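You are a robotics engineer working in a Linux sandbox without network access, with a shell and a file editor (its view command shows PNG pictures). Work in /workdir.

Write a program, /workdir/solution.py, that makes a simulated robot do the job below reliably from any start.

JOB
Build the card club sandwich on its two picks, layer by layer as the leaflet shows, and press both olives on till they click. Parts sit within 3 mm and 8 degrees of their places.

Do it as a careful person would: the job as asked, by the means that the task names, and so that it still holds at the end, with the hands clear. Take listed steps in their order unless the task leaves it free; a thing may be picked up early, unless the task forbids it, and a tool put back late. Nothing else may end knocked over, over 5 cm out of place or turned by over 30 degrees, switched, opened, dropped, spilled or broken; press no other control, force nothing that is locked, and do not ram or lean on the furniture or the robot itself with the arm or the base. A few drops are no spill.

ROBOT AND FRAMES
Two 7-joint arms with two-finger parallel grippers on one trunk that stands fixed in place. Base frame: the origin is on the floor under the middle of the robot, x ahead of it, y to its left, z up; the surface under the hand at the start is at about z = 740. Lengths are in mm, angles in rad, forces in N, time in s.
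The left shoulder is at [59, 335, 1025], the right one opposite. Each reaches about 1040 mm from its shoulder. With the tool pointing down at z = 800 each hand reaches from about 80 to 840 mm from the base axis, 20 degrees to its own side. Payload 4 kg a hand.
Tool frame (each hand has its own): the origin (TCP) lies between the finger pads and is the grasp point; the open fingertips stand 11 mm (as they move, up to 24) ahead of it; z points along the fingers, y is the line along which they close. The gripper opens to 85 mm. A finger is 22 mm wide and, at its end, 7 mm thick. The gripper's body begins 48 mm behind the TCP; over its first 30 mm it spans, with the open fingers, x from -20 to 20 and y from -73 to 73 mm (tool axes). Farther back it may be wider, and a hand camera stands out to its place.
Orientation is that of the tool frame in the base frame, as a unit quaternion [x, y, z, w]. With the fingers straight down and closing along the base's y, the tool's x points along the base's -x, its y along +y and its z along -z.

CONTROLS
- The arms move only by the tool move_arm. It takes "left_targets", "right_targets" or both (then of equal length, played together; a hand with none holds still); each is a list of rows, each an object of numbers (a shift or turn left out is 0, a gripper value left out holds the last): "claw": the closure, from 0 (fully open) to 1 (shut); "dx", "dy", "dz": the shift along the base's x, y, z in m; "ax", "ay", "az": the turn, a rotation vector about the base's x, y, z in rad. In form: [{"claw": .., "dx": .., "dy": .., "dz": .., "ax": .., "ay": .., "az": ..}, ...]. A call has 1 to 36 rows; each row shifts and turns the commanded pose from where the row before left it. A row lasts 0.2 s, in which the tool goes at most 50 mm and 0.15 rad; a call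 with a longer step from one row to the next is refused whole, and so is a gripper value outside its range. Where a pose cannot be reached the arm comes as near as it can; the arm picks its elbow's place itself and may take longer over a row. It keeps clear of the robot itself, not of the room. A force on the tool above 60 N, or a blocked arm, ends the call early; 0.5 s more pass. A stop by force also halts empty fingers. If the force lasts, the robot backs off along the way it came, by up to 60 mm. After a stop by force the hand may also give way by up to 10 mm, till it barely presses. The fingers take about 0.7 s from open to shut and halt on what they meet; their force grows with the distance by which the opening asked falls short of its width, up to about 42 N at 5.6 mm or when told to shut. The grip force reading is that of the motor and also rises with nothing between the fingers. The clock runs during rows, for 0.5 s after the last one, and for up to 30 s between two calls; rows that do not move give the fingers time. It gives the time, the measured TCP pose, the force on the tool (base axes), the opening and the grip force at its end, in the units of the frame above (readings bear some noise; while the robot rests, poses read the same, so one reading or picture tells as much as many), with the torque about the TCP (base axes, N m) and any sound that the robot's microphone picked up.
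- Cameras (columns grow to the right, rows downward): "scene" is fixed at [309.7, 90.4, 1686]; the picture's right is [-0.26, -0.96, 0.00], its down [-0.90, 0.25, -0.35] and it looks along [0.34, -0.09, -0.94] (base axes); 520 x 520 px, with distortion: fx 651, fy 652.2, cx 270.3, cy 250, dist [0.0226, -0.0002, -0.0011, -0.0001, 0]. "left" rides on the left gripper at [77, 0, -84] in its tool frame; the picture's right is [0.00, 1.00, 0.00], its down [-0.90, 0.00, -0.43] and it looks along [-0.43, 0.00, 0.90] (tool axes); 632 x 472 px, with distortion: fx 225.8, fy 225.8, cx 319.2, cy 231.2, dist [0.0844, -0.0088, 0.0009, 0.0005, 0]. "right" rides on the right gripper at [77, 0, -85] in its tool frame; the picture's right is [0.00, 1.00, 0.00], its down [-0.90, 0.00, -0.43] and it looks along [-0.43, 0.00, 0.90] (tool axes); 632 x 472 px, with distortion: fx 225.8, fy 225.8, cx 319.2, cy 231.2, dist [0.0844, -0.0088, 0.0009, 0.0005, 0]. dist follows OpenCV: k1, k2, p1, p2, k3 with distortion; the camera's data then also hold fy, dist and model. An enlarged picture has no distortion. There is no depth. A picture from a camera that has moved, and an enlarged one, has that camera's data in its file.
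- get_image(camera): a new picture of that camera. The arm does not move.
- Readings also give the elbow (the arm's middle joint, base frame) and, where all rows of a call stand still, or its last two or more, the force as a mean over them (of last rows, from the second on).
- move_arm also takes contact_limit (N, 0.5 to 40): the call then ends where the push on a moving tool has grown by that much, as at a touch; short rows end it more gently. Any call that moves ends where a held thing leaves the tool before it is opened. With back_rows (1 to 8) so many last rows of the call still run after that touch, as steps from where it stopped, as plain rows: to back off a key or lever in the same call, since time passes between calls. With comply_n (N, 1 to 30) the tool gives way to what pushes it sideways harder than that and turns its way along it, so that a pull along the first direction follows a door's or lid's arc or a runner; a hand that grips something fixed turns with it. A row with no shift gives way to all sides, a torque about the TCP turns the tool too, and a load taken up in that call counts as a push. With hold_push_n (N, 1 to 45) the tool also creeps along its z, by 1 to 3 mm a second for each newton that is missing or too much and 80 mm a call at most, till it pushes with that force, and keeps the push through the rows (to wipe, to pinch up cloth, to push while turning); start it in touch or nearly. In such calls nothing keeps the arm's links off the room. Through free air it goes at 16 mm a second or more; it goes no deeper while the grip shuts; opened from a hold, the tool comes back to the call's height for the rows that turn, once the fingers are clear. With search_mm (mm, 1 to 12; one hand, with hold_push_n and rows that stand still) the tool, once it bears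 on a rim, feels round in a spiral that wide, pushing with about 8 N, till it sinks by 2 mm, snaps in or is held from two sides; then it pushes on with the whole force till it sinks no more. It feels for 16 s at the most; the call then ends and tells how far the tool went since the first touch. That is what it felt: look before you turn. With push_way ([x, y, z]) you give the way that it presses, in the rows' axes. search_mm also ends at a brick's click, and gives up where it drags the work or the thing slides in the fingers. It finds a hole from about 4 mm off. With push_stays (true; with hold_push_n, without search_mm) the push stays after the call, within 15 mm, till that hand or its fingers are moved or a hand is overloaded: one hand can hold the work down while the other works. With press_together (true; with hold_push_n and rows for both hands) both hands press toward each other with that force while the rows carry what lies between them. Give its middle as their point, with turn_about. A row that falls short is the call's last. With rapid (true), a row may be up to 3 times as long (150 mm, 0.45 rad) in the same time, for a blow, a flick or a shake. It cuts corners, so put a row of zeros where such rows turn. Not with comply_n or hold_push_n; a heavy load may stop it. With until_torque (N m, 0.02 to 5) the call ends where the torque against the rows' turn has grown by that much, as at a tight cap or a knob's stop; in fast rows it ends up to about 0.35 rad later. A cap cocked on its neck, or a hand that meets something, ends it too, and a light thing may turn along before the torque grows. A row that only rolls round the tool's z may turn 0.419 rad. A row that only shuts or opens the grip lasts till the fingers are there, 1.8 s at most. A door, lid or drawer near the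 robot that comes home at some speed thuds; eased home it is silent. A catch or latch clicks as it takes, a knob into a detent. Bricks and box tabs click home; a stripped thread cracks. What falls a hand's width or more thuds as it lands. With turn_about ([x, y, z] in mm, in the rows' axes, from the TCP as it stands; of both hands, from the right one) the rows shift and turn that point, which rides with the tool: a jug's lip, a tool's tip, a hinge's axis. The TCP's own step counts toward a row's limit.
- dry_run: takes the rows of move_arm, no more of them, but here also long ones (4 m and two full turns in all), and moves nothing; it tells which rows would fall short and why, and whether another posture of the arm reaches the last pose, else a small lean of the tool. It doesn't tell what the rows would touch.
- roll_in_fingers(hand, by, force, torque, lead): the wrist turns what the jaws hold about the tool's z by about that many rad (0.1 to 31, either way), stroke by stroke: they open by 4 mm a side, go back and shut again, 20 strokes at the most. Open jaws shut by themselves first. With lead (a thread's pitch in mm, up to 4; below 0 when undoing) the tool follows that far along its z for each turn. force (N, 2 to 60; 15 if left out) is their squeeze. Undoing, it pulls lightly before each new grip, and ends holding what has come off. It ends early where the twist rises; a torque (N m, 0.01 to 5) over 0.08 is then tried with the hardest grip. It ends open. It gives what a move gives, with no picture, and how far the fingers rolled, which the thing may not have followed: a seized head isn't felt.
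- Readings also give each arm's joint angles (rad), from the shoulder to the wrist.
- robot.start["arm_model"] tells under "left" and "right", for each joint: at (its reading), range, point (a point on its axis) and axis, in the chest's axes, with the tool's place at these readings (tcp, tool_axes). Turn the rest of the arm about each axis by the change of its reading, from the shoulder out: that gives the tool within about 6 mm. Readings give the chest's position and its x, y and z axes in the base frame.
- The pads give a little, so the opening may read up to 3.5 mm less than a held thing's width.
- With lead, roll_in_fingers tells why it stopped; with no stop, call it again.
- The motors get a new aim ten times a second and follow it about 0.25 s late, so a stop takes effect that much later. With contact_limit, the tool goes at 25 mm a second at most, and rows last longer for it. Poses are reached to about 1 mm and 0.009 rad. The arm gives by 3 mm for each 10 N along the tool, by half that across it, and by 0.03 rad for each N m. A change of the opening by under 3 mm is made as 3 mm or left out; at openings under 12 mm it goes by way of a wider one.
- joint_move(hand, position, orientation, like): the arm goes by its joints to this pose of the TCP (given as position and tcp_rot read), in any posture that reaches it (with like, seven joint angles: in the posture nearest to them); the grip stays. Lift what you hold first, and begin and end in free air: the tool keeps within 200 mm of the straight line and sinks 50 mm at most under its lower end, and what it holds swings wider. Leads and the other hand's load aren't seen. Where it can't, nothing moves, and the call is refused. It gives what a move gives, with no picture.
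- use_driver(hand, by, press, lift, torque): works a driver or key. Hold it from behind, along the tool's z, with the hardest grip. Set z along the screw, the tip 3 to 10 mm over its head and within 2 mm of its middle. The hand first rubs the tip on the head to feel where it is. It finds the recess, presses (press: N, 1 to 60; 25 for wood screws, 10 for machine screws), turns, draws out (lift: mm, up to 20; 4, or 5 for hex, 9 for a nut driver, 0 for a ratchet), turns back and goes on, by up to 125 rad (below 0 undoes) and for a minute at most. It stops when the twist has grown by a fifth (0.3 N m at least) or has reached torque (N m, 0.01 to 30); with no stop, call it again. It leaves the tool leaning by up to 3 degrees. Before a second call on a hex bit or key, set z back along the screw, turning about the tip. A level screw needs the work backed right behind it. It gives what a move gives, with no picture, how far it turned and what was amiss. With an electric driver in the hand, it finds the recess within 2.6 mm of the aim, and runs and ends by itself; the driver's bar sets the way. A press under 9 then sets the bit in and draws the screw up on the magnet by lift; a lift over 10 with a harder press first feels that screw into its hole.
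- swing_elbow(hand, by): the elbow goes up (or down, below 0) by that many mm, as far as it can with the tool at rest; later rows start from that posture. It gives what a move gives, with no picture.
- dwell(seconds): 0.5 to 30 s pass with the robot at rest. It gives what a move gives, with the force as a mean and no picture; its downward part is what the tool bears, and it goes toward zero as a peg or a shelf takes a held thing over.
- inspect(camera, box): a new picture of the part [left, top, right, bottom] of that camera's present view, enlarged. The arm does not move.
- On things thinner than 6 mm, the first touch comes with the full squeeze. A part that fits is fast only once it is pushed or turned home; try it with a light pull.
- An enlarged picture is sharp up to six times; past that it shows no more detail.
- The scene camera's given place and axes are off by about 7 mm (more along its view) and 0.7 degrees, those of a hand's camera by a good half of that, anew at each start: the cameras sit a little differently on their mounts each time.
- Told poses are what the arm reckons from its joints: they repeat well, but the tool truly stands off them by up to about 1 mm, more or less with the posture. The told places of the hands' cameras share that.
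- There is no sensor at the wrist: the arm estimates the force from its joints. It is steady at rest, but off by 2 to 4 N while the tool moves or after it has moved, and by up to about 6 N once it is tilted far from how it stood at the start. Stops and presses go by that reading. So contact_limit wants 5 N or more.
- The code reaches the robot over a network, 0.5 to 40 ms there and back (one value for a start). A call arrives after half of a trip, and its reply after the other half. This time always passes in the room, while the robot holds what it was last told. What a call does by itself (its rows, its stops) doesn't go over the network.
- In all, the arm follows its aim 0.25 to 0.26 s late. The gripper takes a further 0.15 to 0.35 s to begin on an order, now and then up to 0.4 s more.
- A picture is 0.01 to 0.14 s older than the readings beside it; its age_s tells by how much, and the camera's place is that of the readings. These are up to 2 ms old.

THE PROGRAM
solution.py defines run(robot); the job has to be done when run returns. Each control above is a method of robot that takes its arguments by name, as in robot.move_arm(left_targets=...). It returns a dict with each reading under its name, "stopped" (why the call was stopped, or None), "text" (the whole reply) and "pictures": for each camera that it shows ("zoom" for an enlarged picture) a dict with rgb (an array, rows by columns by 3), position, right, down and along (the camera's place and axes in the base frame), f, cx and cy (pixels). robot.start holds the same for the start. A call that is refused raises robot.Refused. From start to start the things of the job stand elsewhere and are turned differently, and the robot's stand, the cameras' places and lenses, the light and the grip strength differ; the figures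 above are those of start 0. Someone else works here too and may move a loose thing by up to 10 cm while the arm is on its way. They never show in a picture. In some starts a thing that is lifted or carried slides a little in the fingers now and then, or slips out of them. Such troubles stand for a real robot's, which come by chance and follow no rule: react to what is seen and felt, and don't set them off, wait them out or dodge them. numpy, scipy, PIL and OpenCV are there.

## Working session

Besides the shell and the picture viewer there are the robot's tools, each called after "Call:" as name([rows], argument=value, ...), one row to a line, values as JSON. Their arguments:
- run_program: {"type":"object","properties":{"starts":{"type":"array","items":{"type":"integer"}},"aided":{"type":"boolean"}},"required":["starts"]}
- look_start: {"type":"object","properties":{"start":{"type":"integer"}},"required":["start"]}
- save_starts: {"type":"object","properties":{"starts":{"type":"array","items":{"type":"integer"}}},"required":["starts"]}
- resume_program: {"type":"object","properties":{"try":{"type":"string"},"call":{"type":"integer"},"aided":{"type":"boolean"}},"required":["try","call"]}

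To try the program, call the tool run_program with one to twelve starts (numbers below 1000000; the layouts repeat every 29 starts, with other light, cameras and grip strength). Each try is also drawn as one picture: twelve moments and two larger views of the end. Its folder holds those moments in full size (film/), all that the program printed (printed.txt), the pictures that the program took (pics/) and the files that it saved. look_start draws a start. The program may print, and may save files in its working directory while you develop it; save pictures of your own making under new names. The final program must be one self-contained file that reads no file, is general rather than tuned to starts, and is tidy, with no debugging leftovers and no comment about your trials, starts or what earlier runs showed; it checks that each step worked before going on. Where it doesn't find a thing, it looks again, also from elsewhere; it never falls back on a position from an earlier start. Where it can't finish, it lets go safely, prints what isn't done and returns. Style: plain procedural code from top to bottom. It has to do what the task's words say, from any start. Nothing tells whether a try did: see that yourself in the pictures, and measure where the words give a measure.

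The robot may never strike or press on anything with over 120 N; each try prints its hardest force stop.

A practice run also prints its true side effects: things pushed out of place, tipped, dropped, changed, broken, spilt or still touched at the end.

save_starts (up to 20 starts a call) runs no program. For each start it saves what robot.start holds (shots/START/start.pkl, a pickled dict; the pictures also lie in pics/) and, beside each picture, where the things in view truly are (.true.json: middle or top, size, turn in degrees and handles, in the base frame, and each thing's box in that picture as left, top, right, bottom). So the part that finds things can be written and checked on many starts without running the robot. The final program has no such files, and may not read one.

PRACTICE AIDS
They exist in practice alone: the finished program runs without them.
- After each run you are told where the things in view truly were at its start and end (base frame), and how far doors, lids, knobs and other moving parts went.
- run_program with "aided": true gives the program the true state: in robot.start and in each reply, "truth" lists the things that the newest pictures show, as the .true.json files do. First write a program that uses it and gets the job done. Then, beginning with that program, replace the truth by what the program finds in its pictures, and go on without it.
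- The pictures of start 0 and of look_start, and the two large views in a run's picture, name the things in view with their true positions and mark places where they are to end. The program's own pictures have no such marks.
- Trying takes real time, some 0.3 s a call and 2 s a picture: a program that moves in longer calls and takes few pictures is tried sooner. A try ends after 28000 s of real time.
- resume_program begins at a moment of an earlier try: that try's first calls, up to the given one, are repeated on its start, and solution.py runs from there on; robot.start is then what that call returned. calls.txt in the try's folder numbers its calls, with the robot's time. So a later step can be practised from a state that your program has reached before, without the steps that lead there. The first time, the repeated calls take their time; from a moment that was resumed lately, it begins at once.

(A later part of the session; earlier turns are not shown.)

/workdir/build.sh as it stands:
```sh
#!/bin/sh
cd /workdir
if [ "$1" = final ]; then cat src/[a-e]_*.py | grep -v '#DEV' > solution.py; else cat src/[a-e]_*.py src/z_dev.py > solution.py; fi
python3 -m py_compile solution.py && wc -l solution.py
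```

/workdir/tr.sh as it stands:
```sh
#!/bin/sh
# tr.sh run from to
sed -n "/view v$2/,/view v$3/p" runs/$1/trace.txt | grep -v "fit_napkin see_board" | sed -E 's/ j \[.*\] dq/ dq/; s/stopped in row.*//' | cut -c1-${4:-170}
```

```bash
cd /workdir; cat src/e_job.py src/z_dev.py
```

```text
# ---------------------------------------------------------------- looking round

def begin(robot):
    """Notes the cameras' data; till the tray is seen, the hands keep clear of a leaflet straight ahead."""
    W.clear()
    W.update(reading=robot.start, busy=set(), mount={}, fix={}, lens={}, felt={}, parts={}, pedestals={},
             tray=(np.array([640.0, 0.0, FELT]), np.eye(3)), stack=BASE_THICK, topped=[],
             failed=[], astray=False, asked=85.0, clicked=False)
    for hand in SIDE:
        pic = robot.start['pictures'][hand]
        W['mount'][hand] = chain(invert(tool(hand)), told_pose(pic))
        W['fix'][hand] = np.zeros(6)
        W['lens'][hand] = (pic['f'], pic['cx'], pic['cy']) + pic['rgb'].shape[:2]


def overlook(robot, hand, point, z=1010.0):
    """Takes the camera to look straight down near the point."""
    place = np.array([np.clip(point[0] - 110, 430, 620), point[1], z])
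    return travel(robot, hand, within_reach(hand, (place, orient(180, -25))))


def calibrate(robot, hand, first):
    """Finds how the camera sits on its mount from views of the napkin from several sides."""
    fits = [first]
    for lean, way, yaw in ((20, 0, 70), (20, 0, 180), (40, 55, 180), (40, -55, 180), (20, 0, 290)):
        middle = W['board'][0]
        out = bearing(middle - shoulder(hand))
        R = turn(-heading(out + way + 90) * np.radians(lean)) @ orient(out + yaw * SIDE[hand])
        if travel(robot, hand, aloft(hand, (middle - R[:, 2] * (125 + lean), R))):
            fits.append(see_board(picture(robot, hand, middle, 80), lean=1.0))
    fits = [fit for fit in fits if fit['good']]

    def misses(x):
        board = x[6:9], spin(x[9])
        off = [((project(f['view'], placed(board, f['points']), x[:6]) - f['marks']) * f['across']).sum(1)[f['hit']]
               for f in fits]
        return np.concatenate(off + [x[:3] / 4, x[3:6] / 0.007])

    start = np.r_[np.zeros(6), W['board'][0], bearing(W['board'][1][:, 0])]
    result = least_squares(misses, start, x_scale=np.repeat([1, 0.005, 1], [3, 3, 4]))
    log('calibrated', hand, len(fits), result.x[:3], np.degrees(result.x[3:6]), result.x[6:], result.fun.std())  #DEV
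    if len(fits) < 5 or result.fun.std() > 2.5:
        return False
    W['fix'][hand], W['board'] = result.x[:6], (result.x[6:9], spin(result.x[9]))
    return True


def get_bearings(robot, hand):
    """Finds tray and board with this hand's camera and calibrates it."""
    for y in (0.0, -40.0, 150.0, -150.0):
        middle = np.array([660.0, y - 40 + 60 * SIDE[hand], FELT])
        if not overlook(robot, hand, middle, 1050.0):
            continue
        view = picture(robot, hand, middle, 1000)
        if see_tray(view) and see_board(view, lean=1.0)['good']:
            fit = see_board(picture(robot, hand, W['board'][0], 80), lean=1.0)
            if fit['good'] and calibrate(robot, hand, fit):
                return True
    return False


def likely_poses(view, name, point):
    """Where the part seems to be: about the point on the table, or caught on the stack."""
    near = np.r_[point[:2], PEDESTAL]
    if name in OLIVES:
        on_picks = [placed(W['board'], pick(side) + UP * OLIVE_REST) for side in (-1, 1) if W['astray']]
        return [(p, np.eye(3)) for p in on_picks + spot_olives(view, near, 250)]
    heights = np.r_[np.arange(PICK_TOP + 3, W['stack'], -18), W['stack'] + 3] if W['astray'] else []
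    levels = [(near, 250)] + [(W['board'][0] + UP * z, 50) for z in heights]
    return [pose for p, half in levels for pose in spot_layer(view, name, (p, np.eye(3)), half)]


def is_other_olive(name, point):
    others = [pose[0] for other, pose in W['parts'].items() if other in OLIVES and other != name]
    others += [placed(W['board'], pick(side) + UP * OLIVE_REST) for side in W['topped']]
    return name in OLIVES and any(np.linalg.norm(point - p) < 13 for p in others)


def locate(robot, hand, view, name, point):
    """The part's pose from closer looks at the places where it seems to be, or None."""
    if name in LAYERS and W['astray']:
        home = chain(W['board'], seats(hand, name)[0])
        if see_threaded(picture(robot, hand, home[0], 50), name, home):
            return home
    best = (SEEN, None)
    for near in likely_poses(view, name, point):
        if best[0] < SURE and near[0][0] < W['tray'][0][0] + TRAY_OUT[0] + 80 and not is_other_olive(name, near[0]):
            quality, pose = see_loose(picture(robot, hand, near[0], 45), name, near)
            best = (quality, pose) if quality > best[0] and not is_other_olive(name, pose[0]) else best
    return best[1]


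def survey(robot, point, names):
    """Looks down on the point and notes the tray, the board and those of the named parts that show."""
    hand = 'left' if point[1] > -30 else 'right'
    if not overlook(robot, hand, point):
        return
    view = picture(robot, hand, np.r_[point[:2], FELT], 200)
    if not fit_tray(view, W['tray']):
        see_tray(picture(robot, hand, point, 1000))
    see_board(view)
    for name in names:
        pose = locate(robot, hand, view, name, point)
        if pose:
            W['parts'][name] = pose
            log('found', name, pose)  #DEV


def find(robot, names, first=()):
    """Looks from above, place after place, till the named parts are all known."""
    around = [(0, 170), (0, -170), (0, 0), (-170, -150), (-170, 150), (-40, -400), (-40, 400), (60, -100), (60, 100)]
    for point in list(first) + list(placed(W['tray'], np.array([(x, y, 0.0) for x, y in around]))):
        missing = [name for name in names if name not in W['parts']]
        if missing:
            survey(robot, point, missing)
    return all(name in W['parts'] for name in names)


def find_board(robot, hand):
    """Looks for the board from above, with the hand that is at work."""
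    for dy in (0, 120, -120):
        point = W['board'][0] + (0, dy, 0)
        if overlook(robot, hand, point) and see_board(picture(robot, hand, point, 200))['good']:
            return True
    return False


# ---------------------------------------------------------------- handling the parts

def holding(hand):
    return gap(hand) > W['asked'] + 2.5


def let_go(robot, hand):
    claw(robot, hand, gap(hand) + 9)
    rise(robot, hand)


def lose(name, point):
    """Forgets where the part is, but for the place to look first."""
    W['parts'].pop(name, None)
    W['last seen'] = point


def take(robot, name):
    """Takes the part after a close look; gives the hand and its pose in the part's frame, or None."""
    plan = choose_grasp(name, 0)
    for stay in (8, 20, 40, 80):
        if plan is None:
            break
        hand, near = plan['hand'], W['parts'][name]
        rise(robot, hand)
        claw(robot, hand, plan['opening'])
        if not travel(robot, hand, before_grasp(hand, plan['pose'])):
            W['failed'].append(plan['pose'][1])
            break
        quality, pose = see_loose(picture(robot, hand, near[0], 28 if name in OLIVES else 55), name, near)
        if quality < SEEN:
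            W['failed'].append(plan['pose'][1])
            break
        W['parts'][name] = pose
        plan = choose_grasp(name, stay)
        if plan is None or plan['hand'] != hand or not stands_at(hand, before_grasp(hand, plan['pose']), 14):
            continue
        if abs(gap(hand) - plan['opening']) > 3:
            claw(robot, hand, plan['opening'])
        move(robot, hand, shifted(plan['pose'], -18 * plan['pose'][1][:, 2]), 8, contact_limit=8)
        move(robot, hand, plan['pose'], 5, contact_limit=8)
        if np.linalg.norm(tool(hand)[0] - plan['pose'][0]) < 3:
            W['asked'] = 0.0 if name in OLIVES else plan['width'] - 6
            claw(robot, hand, W['asked'])
            if holding(hand) and gap(hand) < plan['width'] + 5:
                p, R = tool(hand)
                return hand, chain(invert(shifted(pose, R[:, 1] * (R[:, 1] @ (p - pose[0])))), (p, R))
            claw(robot, hand, plan['opening'])
        W['failed'].append(plan['pose'][1])
        move(robot, hand, before_grasp(hand, plan['pose']))
        break
    lose(name, W['parts'][name][0])
    return None


def measure_grip(robot, hand, name, grip):
    """The grip as the camera shows it, or None, and the picture."""
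    near = chain(tool(hand), invert(grip))
    view = picture(robot, hand, near[0], 30 if name in OLIVES else 58)
    quality, pose = see_held_olive(view, near) if name in OLIVES else see_layer(view, name, near, 20)
    log('  held', name, *([chain(invert(tool(hand)), pose), 'change', (pose[0] - near[0]) @ tool(hand)[1], apart(pose[1], near[1])] if quality > SEEN else ['NOT SEEN']))  #DEV
    return chain(invert(pose), tool(hand)) if quality > SEEN else None, view


def held_solid(hand, name, grip):
    return placed(chain(tool(hand), invert(grip)), body(name) * 1.05)


def board_stayed(view, hand, name, grip, seat):
    """Corrects the board's place from just above the picks; False if it is no longer there."""
    solids = [held_solid(hand, name, grip)]
    if name in OLIVES:
        edges = lambda eye: pick_edges(np.sign(seat[0][0]), eye)
        fit = refine(view, edges, W['board'], (1, 1, 0.5, 0.01, 0.01, 0.01), (2, 1, 0.6), solids)
        if share(fit, least=20) > 0.6:
            W['board'] = fit['pose'][0], W['board'][1]
    else:
        fit = fit_board(view, W['board'], solids)
    return fit['seen'].sum() < 15 or share(fit) > 0.45


def set_down(robot, hand, name, grip, axes):
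    """Lays the part on the tray, to be taken anew."""
    pose = choose_spot(hand, name, grip, axes)
    log('set down', name, pose)  #DEV
    if pose and travel(robot, hand, shifted(pose, UP * 12)):
        move(robot, hand, pose, 3, contact_limit=6)
    elif holding(hand):
        p, R = tool(hand)
        move(robot, hand, (np.r_[p[:2], FELT + 20], R), 4, contact_limit=6)
    W['parts'][name] = chain(tool(hand), invert(grip))
    let_go(robot, hand)


def slide_on(robot, hand, name, grip, seat):
    """Lowers the part over the tips, sees that it went on straight, and lets it go on its seat."""
    if not (move(robot, hand, over_seat(name, seat, grip, 2.5), 3, contact_limit=6) and
            move(robot, hand, over_seat(name, seat, grip, -6.5), 2, contact_limit=6)):
        return False
    pose = chain(tool(hand), invert(grip))
    if not see_threaded(picture(robot, hand, pose[0], 25 if name in OLIVES else 50), name, pose):
        return False
    down = release_pose(seat, grip, gap(hand))[0]
    if not move(robot, hand, down, 4, contact_limit=6) and tool(hand)[0][2] > down[0][2] + 3:
        move(robot, hand, down, 2, contact_limit=6)
    let_go(robot, hand)
    return True


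def thread(robot, name, hand, grip):
    """Carries the held part to the board and threads it on; gives its seat, or None if it is not there."""
    axes, looked, unseen = tool(hand)[1], False, 0
    del W['parts'][name]
    rise(robot, hand)
    for _ in range(10):
        if not holding(hand):
            break
        seen = measure_grip(robot, hand, name, grip)[0]
        grip, unseen = seen or grip, 0 if seen else unseen + 1
        cost, seat = choose_seat(hand, name, grip, gap(hand), joints(hand), clutter(name, W['board'][0]))
        log('  seat', name, cost, seat)  #DEV
        if cost > 100 or unseen > 1:
            break
        board = W['board']
        if sabotage(robot, hand, name, 'way', outlook(hand, over_seat(name, seat, grip, 10))):  #DEV
            continue  #DEV
        if not travel(robot, hand, outlook(hand, over_seat(name, seat, grip, 10))):
            continue
        if not see_board(picture(robot, hand, board[0], 85), [held_solid(hand, name, grip)])['good']:
            if not looked and holding(hand):
                looked = find_board(robot, hand)
                continue
        looked = False
        if np.linalg.norm(W['board'][0] - board[0]) > 12 or apart(W['board'][1], board[1]) > 8:
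            continue
        hover = over_seat(name, seat, grip, 10)
        if sabotage(robot, hand, name, 'near', hover):  #DEV
            continue  #DEV
        if not (move(robot, hand, hover, 10, contact_limit=8) if name in LAYERS else travel(robot, hand, hover)):
            continue
        seen, view = measure_grip(robot, hand, name, grip)
        if seen and board_stayed(view, hand, name, seen, seat):
            grip = seen
            aside = np.linalg.norm(over_seat(name, seat, grip, 10)[0] - hover[0])
            if aside < 8 and slide_on(robot, hand, name, grip, seat):
                return seat
        if holding(hand):
            move(robot, hand, shifted(hover, UP * 8), 5)
    if holding(hand):
        set_down(robot, hand, name, grip, axes)
    else:
        log('LOST', name)  #DEV
        lose(name, tool(hand)[0])
        rise(robot, hand)
    return None


def seat_taken(name):
    """The seat on which the part was last seen, or None."""
    p, R = chain(invert(W['board']), W['parts'][name])
    if name in OLIVES:
        seat = pick(np.sign(p[0])) + UP * OLIVE_REST, R
        return seat if np.linalg.norm((p - seat[0]) * (1, 1, 0.4)) < 5 and R[2, 2] > 0.9 else None
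    near = [seat for seat in seats(None, name) if np.linalg.norm(p - seat[0]) < 3.5 and apart(R, seat[1]) < 7]
    return near[0] if near else None


def press(robot, name, side):
    """Presses the olive on that pick with the shut fingertips till it clicks."""
    for limit in (28, 34, 40, 40):
        board = W['board']
        rest = lambda: placed(W['board'], pick(side) + UP * OLIVE_REST)
        plan = choose_press(name, rest() + UP * 12)
        if plan is None:
            return False
        hand, R = plan
        at = lambda above: (rest() + UP * (12 + above) - R[:, 2] * tip_z(0), R)
        rise(robot, hand)
        claw(robot, hand, 0)
        if not travel(robot, hand, outlook(hand, at(35))):
            continue
        if not see_board(picture(robot, hand, board[0], 85))['good']:
            find_board(robot, hand)
        if np.linalg.norm(W['board'][0] - board[0]) > 12 or tool(hand)[0][2] > 980:
            continue
        if not see_threaded(picture(robot, hand, rest(), 28), name, (rest(), np.eye(3))):
            return False
        if move(robot, hand, at(12), 10, contact_limit=8) and move(robot, hand, at(3), 3, contact_limit=8):
            move(robot, hand, at(-1.3 * limit), 2, contact_limit=limit)
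            move(robot, hand, at(limit), 6)
        if W['clicked']:
            return True
    return False


def add_part(robot, name):
    """Gets one layer or olive onto the picks, whatever happens to it on the way."""
    W['failed'], W['last seen'], W['clicked'] = [], W['board'][0], False
    for attempt in range(12):
        W['astray'] = attempt > 0
        log('==', name, attempt)  #DEV
        if not find(robot, [name], [W['last seen']]):
            return False
        seat = seat_taken(name)
        if seat is None:
            held = take(robot, name)
            seat = held and thread(robot, name, *held)
            if seat is None:
                continue
            pose = chain(W['board'], seat)
            done = name in OLIVES or see_threaded(picture(robot, held[0], pose[0], 50), name, pose)
        else:
            done = True
        lose(name, W['board'][0])
        if done and name in LAYERS:
            W['stack'] += height(name)
            return True
        if done and press(robot, name, np.sign(seat[0][0])):
            W['topped'].append(np.sign(seat[0][0]))
            return True
    return False


def run(robot):
    begin(robot)
    for hand in SIDE:
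        park(robot, hand)
    to_do = list(LAYERS) + list(OLIVES)
    if get_bearings(robot, 'right') and get_bearings(robot, 'left'):
        find(robot, to_do)
        W['pedestals'] = {name: pose[0] for name, pose in W['parts'].items() if name in LAYERS}
        while to_do and add_part(robot, to_do[0]):
            to_do.pop(0)
    for hand in list(W['busy']):
        park(robot, hand)
    print('Not done: ' + ', '.join(to_do) if to_do else 'The sandwich is built and both olives have clicked.')


import sys, pickle


def fmt(x):
    if isinstance(x, tuple) and len(x) == 2 and isinstance(x[1], np.ndarray) and x[1].shape == (3, 3):
        return '%s yaw %.1f z %s' % (np.round(x[0], 1).tolist(), bearing(x[1][:, 0]), np.round(x[1][:, 2], 2).tolist())
    return np.round(x, 2).tolist() if isinstance(x, (np.ndarray, float)) else x


def log(*a):
    if W.get('echo'):
        print(*map(fmt, a))
    else:
        with open('trace.txt', 'a') as f:
            print(*map(fmt, a), file=f)


def trace(hand, p, r, like=None):
    extra = [l for l in r['text'].split('\n') if not l.startswith(('left_', 'right_', 'chest', 't:')) and 'joints allow' not in l]
    log('  t=%.1f' % r['t'], sys._getframe(1).f_code.co_name, hand[0], np.round(p, 1), 'err', np.round(np.array(r[hand + '_position']) - p, 1), 'F', r[hand + '_ft_force'], 'gap', r[hand + '_finger_gap'], r[hand + '_finger_force'],
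        '' if like is None else 'j %s dq %.2f' % (np.round(r[hand + '_joint angles'], 1).tolist(), np.abs(like - r[hand + '_joint angles']).max()), 'STOP ' + str(r['stopped']) if r['stopped'] else '', ' | '.join(extra))


def keep(view, pic):
    W['n'] = W.get('n', 0) + 1
    name = 'v%03d_%s' % (W['n'], sys._getframe(2).f_code.co_name)
    view['name'] = name
    log('  view', name)
    state = {k: W[k] for k in W if k != 'reading'}
    state['reading'] = {k: v for k, v in W['reading'].items() if k not in ('pictures', 'arm_model', 'truth')}
    pickle.dump(dict(view, rgb=cv2.imencode('.png', pic['rgb'])[1], W=state), open(name + '.pkl', 'wb'))


def note(fit, guess):
    view = fit['view']
    im = view.setdefault('overlay', (255 * (view['rgb'] / 255) ** 0.8).astype(np.uint8))
    px = project(view, placed(fit['pose'], fit['points']))
    for q, s, h in zip(px, fit['seen'], fit['hit']):
        if s:
            cv2.circle(im, tuple(int(a) for a in np.round(q * 16)), 24, (0, 255, 255) if h else (255, 0, 255), -1, cv2.LINE_AA, 4)
    if not W.get('echo'):
        cv2.imwrite(view['name'] + '.jpg', im[..., ::-1])
    log('    fit', sys._getframe(2).f_code.co_name, sys._getframe(3).f_code.co_name, fit['pose'], 'moved', fit['pose'][0] - guess[0], 'hit', int(fit['hit'].sum()), '/', int(fit['seen'].sum()))


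SABOTAGE = 0


def sabotage(robot, hand, name, where, goal):
    if not SABOTAGE:
        return False
    rng = np.random.default_rng(int(abs(robot.start['left_position'][0]) * 10) + 1000 * (list(LAYERS) + list(OLIVES)).index(name) + SABOTAGE)
    done = W.setdefault('sab', [])
    if name in done or where != rng.choice(['way', 'near', 'near']):
        return False
    done.append(name)
    k = rng.uniform(0.3, 1) if where == 'way' else rng.choice([0, rng.uniform(0, 1), rng.uniform(0.5, 1)])
    p, R = tool(hand)
    if name in OLIVES and where == 'near':
        travel(robot, hand, shifted(goal, (1 - k) * (p - goal[0])))
    elif where == 'way':
        travel(robot, hand, (p + k * (goal[0] - p), goal[1]))
    else:
        move(robot, hand, (p + k * (goal[0] - p), turn(k * Rot.from_matrix(goal[1] @ R.T).as_rotvec()) @ R))
    log('SABOTAGE', name, where, float(k))
    claw(robot, hand, gap(hand) + 5)
    claw(robot, hand, W['asked'])
    return True
```

```bash
cd /workdir; ./build.sh; grep -l REFUSED runs/02[2-5]*/trace.txt | head -20; cat rep.py
```

```text
1369 solution.py
runs/023_start98802/trace.txt
runs/024_start438585/trace.txt
runs/024_start90222/trace.txt
runs/025_start108161/trace.txt
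import sys,glob,re
for pat in sys.argv[1:]:
  for d in sorted(glob.glob('runs/'+pat+'*')):
    try: L=open(d+'/trace.txt').read().split('\n')
    except: continue
    print('#####',d,[l.split()[-1] for l in L if l.startswith('calibrated')])
    v='';started=False
    for l in L:
        if l.startswith('  view'): v=l.split()[1][:4]
        m=re.search(r'held .* change (\[.*\]) (\S+)',l)
        big=m and (max(map(abs,eval(m.group(1))))>2.5 or float(m.group(2))>6)
        if l.startswith('==' ): started=True
        if l.startswith('found') and not started: continue
        if 'heard: snap' in l and 'leant' not in l: continue
        if big or l.startswith('==') and not l.endswith(' 0') or re.search('SABOT|found |NO POST|leant|LOST|set down|REFUSED|NOT SEEN|STOP|heard',l):
            l=re.sub(r' j \[.*?\] dq','dq',l);l=re.sub(r'stopped in row (\d+) \(.*?\): ','',l)
            if 'set down' in l: l=l.split('[')[0]
            print(v,l[:210])
```

Call:
run_program(starts=[108161,98802,438585,90222])

```text
start 108161: the program ran to its end; ended at 500 s after 297 calls; force stops 0; side effects: none; picture: runs/028_start108161/film.png
truly, at the start (base frame, mm): sandwich board with two picks middle [645.0, 60.0, 788.0], turned -90.0 degrees; card lettuce leaf middle [705.0, -190.0, 755.0], turned -82.0 degrees; card tomato round middle [600.0, 210.0, 756.0], turned -102.0 degrees; card onion round middle [600.0, -90.0, 755.0], turned -75.0 degrees; pale card toast middle [705.0, 310.0, 757.0], turned -96.0 degrees; thick card ham middle [600.0, -190.0, 755.0], turned -80.0 degrees; thick card cheese middle [705.0, 210.0, 755.0], turned -104.0 degrees; seeded card toast middle [600.0, 310.0, 757.0], turned -85.0 degrees; wooden olive middle [795.0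, -54.0, 749.0], turned -93.0 degrees; wooden olive middle [743.0, -92.0, 754.0], turned -90.0 degrees; sandwich project tray middle [645.0, 60.0, 748.0], turned -90.0 degrees; club sandwich leaflet middle [927.0, 26.0, 873.0], turned -88.0 degrees
truly, at the end (base frame, mm): sandwich board with two picks middle [645.0, 61.0, 788.0], turned -90.0 degrees; card lettuce leaf middle [645.0, 61.0, 774.0], turned -90.0 degrees; card tomato round middle [645.0, 61.0, 780.0], turned -90.0 degrees; card onion round middle [645.0, 61.0, 785.0], turned -91.0 degrees; pale card toast middle [645.0, 61.0, 792.0], turned -91.0 degrees; thick card ham middle [645.0, 61.0, 799.0], turned 90.0 degrees; thick card cheese middle [644.0, 61.0, 804.0], turned -90.0 degrees; seeded card toast middle [645.0, 61.0, 811.0], turned -90.0 degrees; wooden olive middle [645.0, 47.0, 830.0], turned -91.0 degrees; wooden olive middle [645.0, 75.0, 830.0], turned 137.0 degrees
The sandwich is built and both olives have clicked.

start 98802: the program ran to its end; ended at 487 s after 287 calls; force stops 0; side effects: none; picture: runs/028_start98802/film.png
truly, at the start (base frame, mm): sandwich board with two picks middle [645.0, -40.0, 788.0], turned -90.0 degrees; card lettuce leaf middle [705.0, -290.0, 755.0], turned -82.0 degrees; card tomato round middle [600.0, 110.0, 756.0], turned -102.0 degrees; card onion round middle [600.0, -190.0, 755.0], turned -75.0 degrees; pale card toast middle [705.0, 210.0, 757.0], turned -96.0 degrees; thick card ham middle [600.0, -290.0, 755.0], turned -80.0 degrees; thick card cheese middle [705.0, 110.0, 755.0], turned -104.0 degrees; seeded card toast middle [600.0, 210.0, 757.0], turned -85.0 degrees; wooden olive middle [673.0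, -162.0, 754.0], turned -117.0 degrees; wooden olive middle [801.0, -193.0, 749.0], turned -97.0 degrees; sandwich project tray middle [645.0, -40.0, 748.0], turned -90.0 degrees
truly, at the end (base frame, mm): sandwich board with two picks middle [645.0, -40.0, 788.0], turned -90.0 degrees; card lettuce leaf middle [645.0, -39.0, 774.0], turned -89.0 degrees; card tomato round middle [645.0, -39.0, 780.0], turned -90.0 degrees; card onion round middle [645.0, -40.0, 785.0], turned -90.0 degrees; pale card toast middle [645.0, -40.0, 792.0], turned -90.0 degrees; thick card ham middle [645.0, -40.0, 799.0], turned -90.0 degrees; thick card cheese middle [645.0, -40.0, 804.0], turned -89.0 degrees; seeded card toast middle [645.0, -40.0, 811.0], turned -89.0 degrees; wooden olive middle [645.0, -26.0, 830.0], turned 155.0 degrees; wooden olive middle [645.0, -54.0, 830.0], turned -60.0 degrees
The sandwich is built and both olives have clicked.

start 438585: the program ran to its end; ended at 551 s after 295 calls; force stops 0; side effects: none; picture: runs/028_start438585/film.png
truly, at the start (base frame, mm): sandwich board with two picks middle [671.0, -30.0, 788.0], turned 176.0 degrees; card lettuce leaf middle [705.0, -290.0, 755.0], turned -82.0 degrees; card tomato round middle [600.0, 110.0, 756.0], turned -102.0 degrees; card onion round middle [600.0, -190.0, 755.0], turned -75.0 degrees; pale card toast middle [705.0, 210.0, 757.0], turned -96.0 degrees; thick card ham middle [600.0, -290.0, 755.0], turned -80.0 degrees; thick card cheese middle [705.0, 110.0, 755.0], turned -104.0 degrees; seeded card toast middle [600.0, 210.0, 757.0], turned -85.0 degrees; wooden olive middle [805.0, -150.0, 749.0], turned 32.0 degrees; wooden olive middle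 [806.0, -245.0, 749.0], turned -56.0 degrees; sandwich project tray middle [645.0, -40.0, 748.0], turned -90.0 degrees
truly, at the end (base frame, mm): sandwich board with two picks middle [672.0, -30.0, 788.0], turned 176.0 degrees; card lettuce leaf middle [672.0, -30.0, 774.0], turned -4.0 degrees; card tomato round middle [671.0, -30.0, 780.0], turned 176.0 degrees; card onion round middle [671.0, -30.0, 785.0], turned -4.0 degrees; pale card toast middle [672.0, -30.0, 792.0], turned -4.0 degrees; thick card ham middle [672.0, -29.0, 799.0], turned -4.0 degrees; thick card cheese middle [672.0, -30.0, 804.0], turned 175.0 degrees; seeded card toast middle [671.0, -30.0, 811.0], turned -4.0 degrees; wooden olive middle [658.0, -29.0, 830.0], turned 158.0 degrees; wooden olive middle [685.0, -31.0, 830.0], turned -95.0 degrees
The sandwich is built and both olives have clicked.

start 90222: the program ran to its end; ended at 529 s after 295 calls; force stops 0; side effects: none; picture: runs/028_start90222/film.png
truly, at the start (base frame, mm): sandwich board with two picks middle [673.0, -41.0, 788.0], turned -19.0 degrees; card lettuce leaf middle [705.0, -290.0, 755.0], turned -82.0 degrees; card tomato round middle [600.0, 110.0, 756.0], turned -102.0 degrees; card onion round middle [600.0, -190.0, 755.0], turned -75.0 degrees; pale card toast middle [705.0, 210.0, 757.0], turned -96.0 degrees; thick card ham middle [600.0, -290.0, 755.0], turned -80.0 degrees; thick card cheese middle [705.0, 110.0, 755.0], turned -104.0 degrees; seeded card toast middle [600.0, 210.0, 757.0], turned -85.0 degrees; wooden olive middle [803.0, -135.0, 749.0], turned 75.0 degrees; wooden olive middle [805.0, -196.0, 749.0], turned 93.0 degrees; sandwich project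 tray middle [645.0, -40.0, 748.0], turned -90.0 degrees
truly, at the end (base frame, mm): sandwich board with two picks middle [676.0, -41.0, 788.0], turned -19.0 degrees; card lettuce leaf middle [675.0, -41.0, 774.0], turned -19.0 degrees; card tomato round middle [676.0, -40.0, 780.0], turned 161.0 degrees; card onion round middle [676.0, -40.0, 785.0], turned -19.0 degrees; pale card toast middle [676.0, -40.0, 792.0], turned -19.0 degrees; thick card ham middle [675.0, -41.0, 799.0], turned -19.0 degrees; thick card cheese middle [676.0, -41.0, 804.0], turned 162.0 degrees; seeded card toast middle [676.0, -41.0, 811.0], turned -18.0 degrees; wooden olive middle [662.0, -36.0, 830.0], turned -169.0 degrees; wooden olive middle [689.0, -45.0, 830.0], turned -70.0 degrees
The sandwich is built and both olives have clicked.
```

```bash
cd /workdir; python3 rep.py 028
```

```text
##### runs/028_start108161 ['0.47', '0.33']
v035   held tomato [-0.4, -0.6, 6.2] yaw -88.6 z [-0.01, 0.01, -1.0] change [-0.07, -0.01, -6.72] 0.88
v075   t=387.0 move r [794.1, -53.3, 766.4] err [-3.1, 0.6, 13.1] F [-2.0, -1.6, -0.3] gap 38.0 0.1  STOP the force on the tool changed by as much as was asked; the commanded pose now lies on the row's line, as far 
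v075 == second olive 1
v078 found second olive [793.2, -53.6, 749.0] yaw -1.8 z [-0.03, -1.0, 0.0]
v080 set down second olive 
v080 == second olive 2
v082 REFUSED 4 right [664.32, -20.79, 886.31] [0.26, 1.03, -0.0, 0.8, -0.52, 1.34, 1.69] [-0.08, 1.01, -0.96, 1.14, -2.26, -1.1, -0.34] it found no way there; nothing moved
v082 REFUSED 3 right [912.85, 14.15, 1059.32] [0.09, 1.02, -0.48, 0.97, -1.39, 0.12, 0.67] [-0.08, 1.01, -0.96, 1.14, -2.26, -1.1, -0.34] it found no way there; nothing moved
v082 REFUSED 2 right [912.85, 14.15, 1059.32] [0.09, 1.02, -0.48, 0.97, -1.39, 0.12, 0.67] [-0.01, 1.01, -0.77, 1.04, -1.84, -0.53, 0.21] it found no way there; nothing moved
v082 REFUSED 1 right [912.85, 14.15, 1059.32] [0.09, 1.02, -0.48, 0.97, -1.39, 0.12, 0.67] [0.0, 1.03, -0.74, 0.99, -1.65, -0.27, 0.55] it found no way there; nothing moved
v082 REFUSED 3 right [664.32, -20.79, 886.31] [0.26, 1.03, -0.0, 0.8, -0.52, 1.34, 1.69] [0.11, 1.0, -0.41, 0.97, -1.33, 0.16, 0.56] it found no way there; nothing moved
##### runs/028_start438585 ['1.37', '0.43']
v069 set down first olive 
v069 == first olive 1
v078 set down second olive 
v078 == second olive 1
##### runs/028_start90222 ['0.27', '0.36']
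v069 set down first olive 
v069 == first olive 1
v078 set down second olive 
v078 == second olive 1
##### runs/028_start98802 ['1.02', '0.28']
v076 set down second olive 
v076 == second olive 1
v078 REFUSED 4 right [668.78, -119.48, 886.39] [0.11, 1.01, -0.0, 0.86, -0.5, 1.4, 1.85] [-0.27, 0.97, -0.99, 1.28, -2.25, -1.04, -0.34] it found no way there; nothing moved
v078 REFUSED 3 right [921.64, -94.81, 1047.08] [-0.08, 0.99, -0.5, 1.07, -1.38, 0.18, 0.76] [-0.27, 0.97, -0.99, 1.28, -2.25, -1.04, -0.34] it found no way there; nothing moved
v078 REFUSED 2 right [921.64, -94.81, 1047.08] [-0.08, 0.99, -0.5, 1.07, -1.38, 0.18, 0.76] [-0.2, 0.98, -0.8, 1.16, -1.82, -0.48, 0.25] it found no way there; nothing moved
v078 REFUSED 1 right [921.64, -94.81, 1047.08] [-0.08, 0.99, -0.5, 1.07, -1.38, 0.18, 0.76] [-0.18, 0.99, -0.75, 1.1, -1.63, -0.21, 0.6] it found no way there; nothing moved
v078 REFUSED 3 right [668.78, -119.48, 886.39] [0.11, 1.01, -0.0, 0.86, -0.5, 1.4, 1.85] [-0.06, 0.96, -0.42, 1.06, -1.35, 0.22, 0.67] it found no way there; nothing moved
```

```bash
cd /workdir; ./tr.sh 028_start108161 073 090 260; echo; ./tr.sh 028_start98802 077 081 260
```

```text
  view v073_press
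    fit fit_napkin fit_board [644.3, 60.9, 763.6] yaw -90.2 z [0.0, 0.0, 1.0] moved [-0.0, -0.0, -0.0] hit 107 / 107
  view v074_press
    fit fit_olive see_threaded [645.3, 75.2, 832.8] yaw 0.0 z [-0.01, -0.0, 1.0] moved [0.91, 0.28, 0.91] hit 96 / 96
    threaded first olive 1.0 [0.91, 0.28, 0.91] 0.46
  t=369.6 move r [642.8, 73.5, 879.6] err [-0.8, 0.3, -0.4] F [-1.9, 0.8, -1.7] gap 0.0 20.6   
  t=370.9 move r [642.8, 73.5, 870.6] err [0.7, -0.8, -0.2] F [-2.0, -0.2, -1.3] gap 0.0 21.3   
  t=374.4 move r [642.8, 73.5, 831.2] err [1.5, -0.0, 34.6] F [-1.7, -0.8, 3.3] gap 0.0 15.5  STOP 
  t=376.1 move r [642.8, 73.5, 895.6] err [-0.6, -0.7, 0.2] F [-1.9, 0.3, 1.0] gap 0.0 20.7   
== second olive 0
  grasp second olive 214.38 right [794.2, -54.4, 766.4] yaw -5.0 z [0.26, -0.02, -0.97] 25.15
  t=377.6 claw r [642.0, 73.0, 894.9] err [0.0, 0.0, 0.0] F [-1.9, -0.2, -0.4] gap 38.0 0.0   
  t=380.1 cross r [781.3, -55.7, 884.5] err [-0.3, -0.4, -0.5] F [-1.7, 0.9, -2.3] gap 38.0 0.0 dq 0.04  
  t=384.2 move r [786.0, -53.7, 797.3] err [0.3, 0.1, 0.4] F [-0.6, -0.9, -1.4] gap 38.0 0.1   
  view v075_take
    fit fit_olive match_olive [793.8, -53.1, 749.7] yaw -3.6 z [-0.06, -1.0, -0.01] moved [0.46, -0.39, 0.66] hit 57 / 83
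    fit fit_olive match_olive [794.2, -53.3, 751.1] yaw -4.7 z [-0.07, -1.0, -0.03] moved [0.38, -0.2, 1.42] hit 72 / 82
    olive 0.88
  grasp second olive 213.12 right [794.1, -53.3, 766.4] yaw -4.2 z [0.26, -0.02, -0.97] 25.15
  t=385.8 move r [789.4, -53.0, 783.8] err [0.1, 0.6, -0.1] F [-1.2, 1.2, -0.5] gap 38.0 0.0   
  t=387.0 move r [794.1, -53.3, 766.4] err [-3.1, 0.6, 13.1] F [-2.0, -1.6, -0.3] gap 38.0 0.1  STOP 
  t=387.9 move r [785.8, -52.7, 797.3] err [-0.4, 0.0, 1.4] F [-1.8, -0.8, -1.1] gap 38.0 0.2   
== second olive 1
  t=389.7 move r [782.4, -54.0, 884.5] err [-0.6, -0.3, -0.7] F [-3.7, -0.3, 0.1] gap 38.0 0.0   
  t=392.7 cross r [620.0, -53.3, 1010.0] err [-0.1, 0.2, 0.4] F [-1.1, -1.0, -0.9] gap 38.0 0.0 dq 0.01  
  view v076_survey
    fit fit_tray survey [643.4, 72.9, 745.0] yaw -0.4 z [0.0, -0.0, 1.0] moved [-2.02, 0.01, -0.04] hit 47 / 64
    fit fit_napkin fit_board [643.6, 60.9, 764.3] yaw -90.5 z [0.0, -0.0, 1.0] moved [0.01, -0.0, 0.01] hit 104 / 104
  view v077_locate
  view v078_locate
    fit fit_olive match_olive [795.4, -53.2, 743.2] yaw 2.3 z [0.04, -0.99, -0.14] moved [2.02, 0.5, -5.5] hit 41 / 61
    fit fit_olive match_olive [796.8, -53.6, 739.8] yaw -1.8 z [-0.03, -1.0, 0.01] moved [1.39, -0.4, -3.42] hit 44 / 62
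    olive 0.71
found second olive [793.2, -53.6, 749.0] yaw -1.8 z [-0.03, -1.0, 0.0]
  grasp second olive 98.33 right [793.8, -53.6, 766.4] yaw 178.2 z [0.26, -0.01, -0.97] 25.15
  t=393.9 claw r [620.4, -53.5, 1009.9] err [0.0, 0.0, 0.0] F [-0.7, -1.1, -0.7] gap 38.0 0.0   
  t=404.4 cross r [783.0, -54.4, 884.5] err [-0.6, -0.3, 0.4] F [-0.7, 0.7, -1.2] gap 38.0 0.0 dq 0.05  
  t=408.6 move r [785.5, -53.3, 797.3] err [1.0, 0.3, 0.0] F [0.0, 0.1, -0.6] gap 38.0 0.1   
  view v079_take
    fit fit_olive match_olive [797.6, -53.0, 746.3] yaw 1.2 z [0.02, -1.0, -0.02] moved [3.47, -0.27, -3.52] hit 45 / 55
    fit fit_olive match_olive [798.1, -53.1, 745.8] yaw 0.2 z [0.0, -1.0, -0.01] moved [0.55, -0.03, -0.5] hit 47 / 55
    olive 0.85
  grasp second olive 87.81 right [795.6, -53.1, 766.4] yaw -179.8 z [0.26, 0.0, -0.97] 25.15
  t=410.2 move r [791.0, -53.1, 783.8] err [-0.7, 0.3, -0.3] F [-2.3, -1.4, -0.4] gap 38.0 0.1   
  t=411.7 move r [795.6, -53.1, 766.4] err [-0.2, -0.3, 0.5] F [-2.6, -0.1, 0.8] gap 38.0 0.0   
  t=413.0 claw r [795.5, -53.2, 766.0] err [0.0, 0.0, 0.0] F [-3.3, -0.6, 1.6] gap 24.4 25.7   
  t=415.1 move r [785.8, -57.4, 885.7] err [-0.5, -0.4, -0.7] F [-2.7, -1.9, -2.5] gap 24.4 26.1   
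  view v080_measure_grip
    fit fit_olive see_held_olive [783.1, -57.5, 868.5] yaw -1.6 z [-0.03, -1.0, -0.06] moved [-1.85, 0.3, 0.52] hit 48 / 49
  held second olive [6.4, 0.3, 15.3] yaw -178.1 z [0.05, -1.0, 0.05] change [1.65, 0.31, -0.99] 3.79
  seat second olive inf None
set down second olive [693.0, -109.5, 771.2] yaw 120.2 z [0.13, -0.22, -0.97]
  t=419.3 cross r [693.0, -109.5, 885.7] err [0.6, 0.1, 0.7] F [-1.0, -0.7, -1.0] gap 24.4 25.6 dq 0.01  
  t=424.2 move r [693.0, -109.5, 783.2] err [-1.1, -0.1, -1.3] F [-1.0, -0.7, 1.1] gap 24.4 26.6   
  t=425.7 move r [693.0, -109.5, 771.2] err [0.4, -0.6, 0.7] F [-2.2, -0.7, -0.7] gap 24.4 26.0   
  t=426.8 claw r [694.2, -109.4, 771.7] err [0.0, 0.0, 0.0] F [-2.2, -0.1, -1.1] gap 33.5 0.1   
  t=428.7 move r [694.2, -109.4, 885.0] err [-0.7, -0.6, 0.2] F [0.5, -0.8, -0.7] gap 33.5 0.1   
== second olive 2
  grasp second olive 13.18 right [688.7, -110.2, 771.7] yaw -151.7 z [0.23, 0.12, -0.97] 18.0
  t=430.1 claw r [693.5, -110.0, 885.0] err [0.0, 0.0, 0.0] F [0.5, -0.9, -0.8] gap 30.4 0.1   
  t=431.7 cross r [709.4, 15.0, 891.9] err [-0.0, -0.4, -0.6] F [-1.7, -0.3, -0.9] gap 30.4 0.1 dq 0.05  
  t=433.3 cross r [744.4, 105.9, 940.8] err [0.2, 0.1, -0.8] F [-2.8, 0.3, -2.0] gap 30.4 0.0 dq 0.03  
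  t=435.8 cross r [861.0, 94.8, 1056.7] err [-0.2, 0.2, -0.5] F [-2.9, 2.7, -1.8] gap 30.4 0.2 dq 0.10  
  t=440.2 cross r [681.4, -114.1, 885.2] err [-0.1, 0.0, -0.2] F [-1.1, 0.2, -1.5] gap 30.4 0.1 dq 0.02  
  t=444.3 move r [681.4, -114.1, 802.6] err [-0.3, 0.1, -0.2] F [-3.2, -0.3, 0.0] gap 30.4 0.1   
  view v081_take
    fit fit_olive match_olive [693.0, -110.8, 756.7] yaw -62.3 z [-0.88, -0.46, 0.04] moved [-0.77, -0.64, 1.19] hit 91 / 96
    fit fit_olive match_olive [692.9, -110.8, 756.8] yaw -62.3 z [-0.88, -0.46, 0.04] moved [-0.1, -0.06, 0.1] hit 94 / 96
    olive 0.98
  grasp second olive 15.76 right [695.7, -109.4, 771.7] yaw -152.3 z [0.23, 0.12, -0.97] 18.0
  t=446.0 move r [691.5, -111.5, 789.1] err [0.2, -0.4, -0.1] F [-3.8, -0.7, 0.1] gap 30.4 0.0   
  t=447.5 move r [695.7, -109.4, 771.7] err [0.6, 0.1, 0.5] F [-1.6, -0.4, 0.2] gap 30.4 0.1   
  t=448.8 claw r [696.2, -109.2, 772.0] err [0.0, 0.0, 0.0] F [-1.9, -0.4, 0.2] gap 18.0 25.8   
  t=450.7 move r [696.2, -109.2, 885.9] err [-0.3, 0.5, 0.7] F [-2.9, 0.5, -0.5] gap 18.0 26.4   
  view v082_measure_grip
    fit fit_olive see_held_olive [693.8, -108.9, 869.6] yaw -62.0 z [-0.88, -0.47, 0.02] moved [-1.25, 0.25, 0.97] hit 74 / 80
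  held second olive [6.2, 0.8, 16.0] yaw -90.4 z [0.96, -0.01, -0.28] change [0.71, 0.8, -1.19] 1.38
  seat second olive 5.48 [14.0, 0.0, 68.3] yaw -75.0 z [0.0, 0.0, 1.0]
REFUSED 4 right [664.32, -20.79, 886.31] [0.26, 1.03, -0.0, 0.8, -0.52, 1.34, 1.69] [-0.08, 1.01, -0.96, 1.14, -2.26, -1.1, -0.34] it found no way there; nothing moved
REFUSED 3 right [912.85, 14.15, 1059.32] [0.09, 1.02, -0.48, 0.97, -1.39, 0.12, 0.67] [-0.08, 1.01, -0.96, 1.14, -2.26, -1.1, -0.34] it found no way there; nothing moved
  t=453.8 cross r [888.6, -87.5, 983.0] err [0.2, 0.0, 0.2] F [-3.2, 1.7, -1.4] gap 18.0 26.0 dq 0.05  
REFUSED 2 right [912.85, 14.15, 1059.32] [0.09, 1.02, -0.48, 0.97, -1.39, 0.12, 0.67] [-0.01, 1.01, -0.77, 1.04, -1.84, -0.53, 0.21] it found no way there; nothing moved
  t=455.5 cross r [924.9, -45.0, 1045.3] err [0.3, 0.2, -0.4] F [-2.2, -0.9, -1.1] gap 18.0 25.7 dq 0.11  
REFUSED 1 right [912.85, 14.15, 1059.32] [0.09, 1.02, -0.48, 0.97, -1.39, 0.12, 0.67] [0.0, 1.03, -0.74, 0.99, -1.65, -0.27, 0.55] it found no way there; nothing moved
  t=457.0 cross r [926.8, -16.7, 1069.0] err [0.4, -0.3, 0.1] F [-4.7, -0.6, 0.7] gap 18.0 25.8 dq 0.23  
  t=458.6 cross r [912.9, 14.2, 1059.3] err [-0.2, -0.3, -0.0] F [-3.6, 2.1, 0.3] gap 18.0 26.1 dq 0.11  
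REFUSED 3 right [664.32, -20.79, 886.31] [0.26, 1.03, -0.0, 0.8, -0.52, 1.34, 1.69] [0.11, 1.0, -0.41, 0.97, -1.33, 0.16, 0.56] it found no way there; nothing moved
  t=462.5 cross r [801.0, 76.2, 1001.2] err [0.5, 0.3, 0.1] F [-5.0, 1.2, 0.7] gap 18.0 26.0 dq 0.04  
  t=465.8 cross r [664.3, -20.8, 886.3] err [-0.2, -0.0, -0.1] F [-4.0, -0.7, 0.1] gap 18.0 25.6 dq 0.01  
  view v083_thread
    fit fit_napkin fit_board [644.2, 60.7, 763.9] yaw -90.3 z [0.0, 0.0, 1.0] moved [-0.0, -0.0, 0.0] hit 102 / 102
  t=468.6 cross r [647.5, 29.9, 899.2] err [0.3, -0.0, -0.6] F [-6.6, 0.1, -2.8] gap 18.0 25.6 dq 0.05  
  t=471.2 move r [647.5, 29.9, 852.3] err [-0.6, -0.5, 0.7] F [-5.7, 1.3, -0.9] gap 18.0 25.9   
  view v084_measure_grip
    fit fit_olive see_held_olive [642.3, 46.6, 854.1] yaw -165.6 z [-0.01, 0.03, 1.0] moved [-1.31, 0.45, -0.51] hit 70 / 73
  held second olive [6.0, -0.4, 16.8] yaw -90.7 z [0.97, -0.01, -0.24] change [-0.29, -1.16, 0.87] 2.04
    fit board_stayed thread [643.9, 59.9, 763.7] yaw -90.3 z [-0.0, -0.0, 1.0] moved [-0.22, -0.76, -0.13] hit 40 / 40
  t=472.6 move r [648.6, 28.8, 844.6] err [-0.1, 0.3, -0.4] F [-2.9, 0.1, -1.6] gap 18.0 25.6   
  t=474.3 move r [648.6, 28.8, 835.6] err [0.1, 0.0, 0.6] F [-4.3, 1.0, -1.7] gap 18.0 26.0   
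  view v085_slide_on
    fit fit_olive see_threaded [644.0, 45.3, 837.8] yaw -165.2 z [0.02, -0.05, 1.0] moved [0.04, -0.64, -0.12] hit 63 / 73
    threaded second olive 0.86 [0.04, -0.64, -0.12] 2.92
  t=475.2 move r [648.6, 28.8, 833.6] err [0.1, 0.1, -0.6] F [-4.3, 1.4, -1.0] gap 18.0 26.2   
  t=476.3 claw r [648.7, 28.8, 833.1] err [0.0, 0.0, 0.0] F [-4.3, 1.1, -0.9] gap 27.6 0.1   
  t=477.9 move r [648.7, 28.8, 902.7] err [0.3, 0.0, 0.5] F [-4.4, 0.6, -0.1] gap 27.6 0.0   
  t=479.0 claw r [649.0, 28.9, 903.2] err [0.0, 0.0, 0.0] F [-4.3, 0.6, -0.2] gap 0.0 21.2   
  t=481.6 cross r [591.8, 51.2, 886.5] err [0.0, 0.6, 0.5] F [-3.9, -0.1, 0.6] gap 0.0 21.3 dq 0.05  
  t=483.1 cross r [608.7, 46.3, 887.3] err [-0.3, 0.2, -0.2] F [-3.2, -0.5, -2.0] gap 0.0 20.7 dq 0.01  
  t=484.7 cross r [641.5, 46.3, 902.8] err [0.1, 0.3, 0.2] F [-4.4, -1.3, 0.1] gap 0.0 21.1 dq 0.04  
  view v086_press
    fit fit_napkin fit_board [643.7, 61.1, 763.3] yaw -90.3 z [0.0, 0.0, 1.0] moved [-0.0, -0.0, -0.0] hit 102 / 102
  view v087_press
    fit fit_olive see_threaded [643.2, 47.1, 833.0] yaw -0.0 z [0.0, -0.0, 1.0] moved [-0.39, 0.05, 1.44] hit 88 / 96
    threaded second olive 0.92 [-0.39, 0.05, 1.44] 0.25
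  t=486.5 move r [643.6, 47.1, 879.4] err [0.2, 0.2, -0.2] F [-1.9, -0.3, -1.0] gap 0.0 21.1   
  t=487.9 move r [643.6, 47.1, 870.4] err [-0.2, -0.5, -0.5] F [-1.2, -0.6, -1.2] gap 0.0 21.1   
  t=491.6 move r [643.6, 47.1, 831.0] err [0.4, 0.3, 34.7] F [-1.7, -1.8, 1.5] gap 0.0 20.4  STOP 
  t=493.3 move r [643.6, 47.1, 895.4] err [-0.6, -0.9, -1.1] F [-0.7, -0.7, -0.8] gap 0.0 20.5   
  t=500.3 cross r [430.0, -470.0, 1000.0] err [0.0, 0.5, -0.1] F [-1.1, -1.2, -1.7] gap 0.0 20.9 dq 0.03  

  view v077_take
    fit fit_olive match_olive [693.2, -194.6, 755.6] yaw -66.1 z [-0.92, -0.39, 0.05] moved [-1.06, 0.46, 1.16] hit 90 / 96
    fit fit_olive match_olive [693.6, -194.3, 755.3] yaw -65.8 z [-0.92, -0.4, 0.05] moved [0.39, 0.21, -0.37] hit 93 / 96
    olive 0.97
  grasp second olive 16.37 right [690.4, -195.7, 771.7] yaw -156.6 z [0.24, 0.1, -0.97] 17.86
  t=430.8 move r [686.1, -197.6, 789.1] err [-0.3, 0.3, 0.2] F [0.5, 0.2, 1.9] gap 30.4 0.0   
  t=432.3 move r [690.4, -195.7, 771.7] err [0.2, 0.2, -0.4] F [-0.2, -0.7, 1.2] gap 30.4 0.0   
  t=433.6 claw r [690.6, -195.5, 771.3] err [0.0, 0.0, 0.0] F [-0.3, -0.8, 1.1] gap 17.9 38.1   
  t=435.6 move r [690.6, -195.5, 885.9] err [-0.1, -0.3, 0.6] F [1.5, -0.4, -1.6] gap 17.9 38.1   
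  view v078_measure_grip
    fit fit_olive see_held_olive [694.2, -193.1, 870.2] yaw -65.5 z [-0.91, -0.41, 0.01] moved [-0.52, 0.79, 1.05] hit 75 / 80
  held second olive [-0.0, 0.9, 16.9] yaw -94.9 z [0.96, -0.01, -0.27] change [-0.12, 0.93, -1.06] 1.34
  seat second olive 4.29 [14.0, 0.0, 68.3] yaw -60.0 z [0.0, 0.0, 1.0]
REFUSED 4 right [668.78, -119.48, 886.39] [0.11, 1.01, -0.0, 0.86, -0.5, 1.4, 1.85] [-0.27, 0.97, -0.99, 1.28, -2.25, -1.04, -0.34] it found no way there; nothing moved
REFUSED 3 right [921.64, -94.81, 1047.08] [-0.08, 0.99, -0.5, 1.07, -1.38, 0.18, 0.76] [-0.27, 0.97, -0.99, 1.28, -2.25, -1.04, -0.34] it found no way there; nothing moved
  t=438.7 cross r [886.6, -190.0, 977.9] err [0.1, -0.3, -0.3] F [0.2, -0.8, -0.1] gap 17.9 37.9 dq 0.06  
REFUSED 2 right [921.64, -94.81, 1047.08] [-0.08, 0.99, -0.5, 1.07, -1.38, 0.18, 0.76] [-0.2, 0.98, -0.8, 1.16, -1.82, -0.48, 0.25] it found no way there; nothing moved
  t=440.7 cross r [927.5, -152.2, 1035.7] err [-0.4, 0.7, 1.0] F [0.3, -1.0, -0.6] gap 17.9 37.7 dq 0.10  
REFUSED 1 right [921.64, -94.81, 1047.08] [-0.08, 0.99, -0.5, 1.07, -1.38, 0.18, 0.76] [-0.18, 0.99, -0.75, 1.1, -1.63, -0.21, 0.6] it found no way there; nothing moved
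  t=442.5 cross r [931.8, -125.0, 1057.9] err [-0.0, -0.0, -0.6] F [0.4, -1.5, -0.5] gap 17.9 38.2 dq 0.28  
  t=444.1 cross r [921.6, -94.8, 1047.1] err [0.2, -0.4, 0.3] F [-0.7, -0.5, -0.9] gap 17.9 37.8 dq 0.08  
REFUSED 3 right [668.78, -119.48, 886.39] [0.11, 1.01, -0.0, 0.86, -0.5, 1.4, 1.85] [-0.06, 0.96, -0.42, 1.06, -1.35, 0.22, 0.67] it found no way there; nothing moved
  t=448.0 cross r [815.6, -30.1, 991.4] err [0.0, 0.5, -0.2] F [0.6, 0.5, 0.5] gap 17.9 37.9 dq 0.03  
  t=451.3 cross r [668.8, -119.5, 886.4] err [0.3, -0.3, -0.2] F [1.4, 1.7, -0.4] gap 17.9 37.3 dq 0.04  
  view v079_thread
    fit fit_napkin fit_board [645.1, -39.4, 761.9] yaw -88.8 z [-0.0, 0.0, 1.0] moved [0.0, 0.0, -0.01] hit 103 / 103
  t=454.0 cross r [648.9, -69.2, 899.8] err [-0.1, -0.7, 0.1] F [0.3, 2.6, -0.8] gap 17.9 38.1 dq 0.05  
  t=456.5 move r [648.9, -69.2, 856.5] err [-0.1, 0.5, -0.1] F [0.1, 1.8, 2.0] gap 17.9 38.5   
  view v080_measure_grip
    fit fit_olive see_held_olive [645.3, -51.9, 851.1] yaw -148.7 z [-0.01, 0.05, 1.0] moved [0.1, 0.97, -0.63] hit 70 / 79
  held second olive [-0.4, 1.3, 17.9] yaw -94.3 z [0.97, -0.01, -0.23] change [-0.35, 0.37, 1.04] 2.62
    fit board_stayed thread [645.4, -38.6, 761.9] yaw -88.8 z [0.0, 0.0, 1.0] moved [0.32, 0.71, 0.05] hit 32 / 33
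  t=457.9 move r [649.2, -69.7, 848.9] err [0.2, -0.0, -0.3] F [0.1, 2.3, 0.8] gap 17.9 37.5   
  t=459.7 move r [649.2, -69.7, 839.9] err [0.2, -0.1, 0.2] F [0.3, 1.8, 0.3] gap 17.9 37.7   
  view v081_slide_on
```

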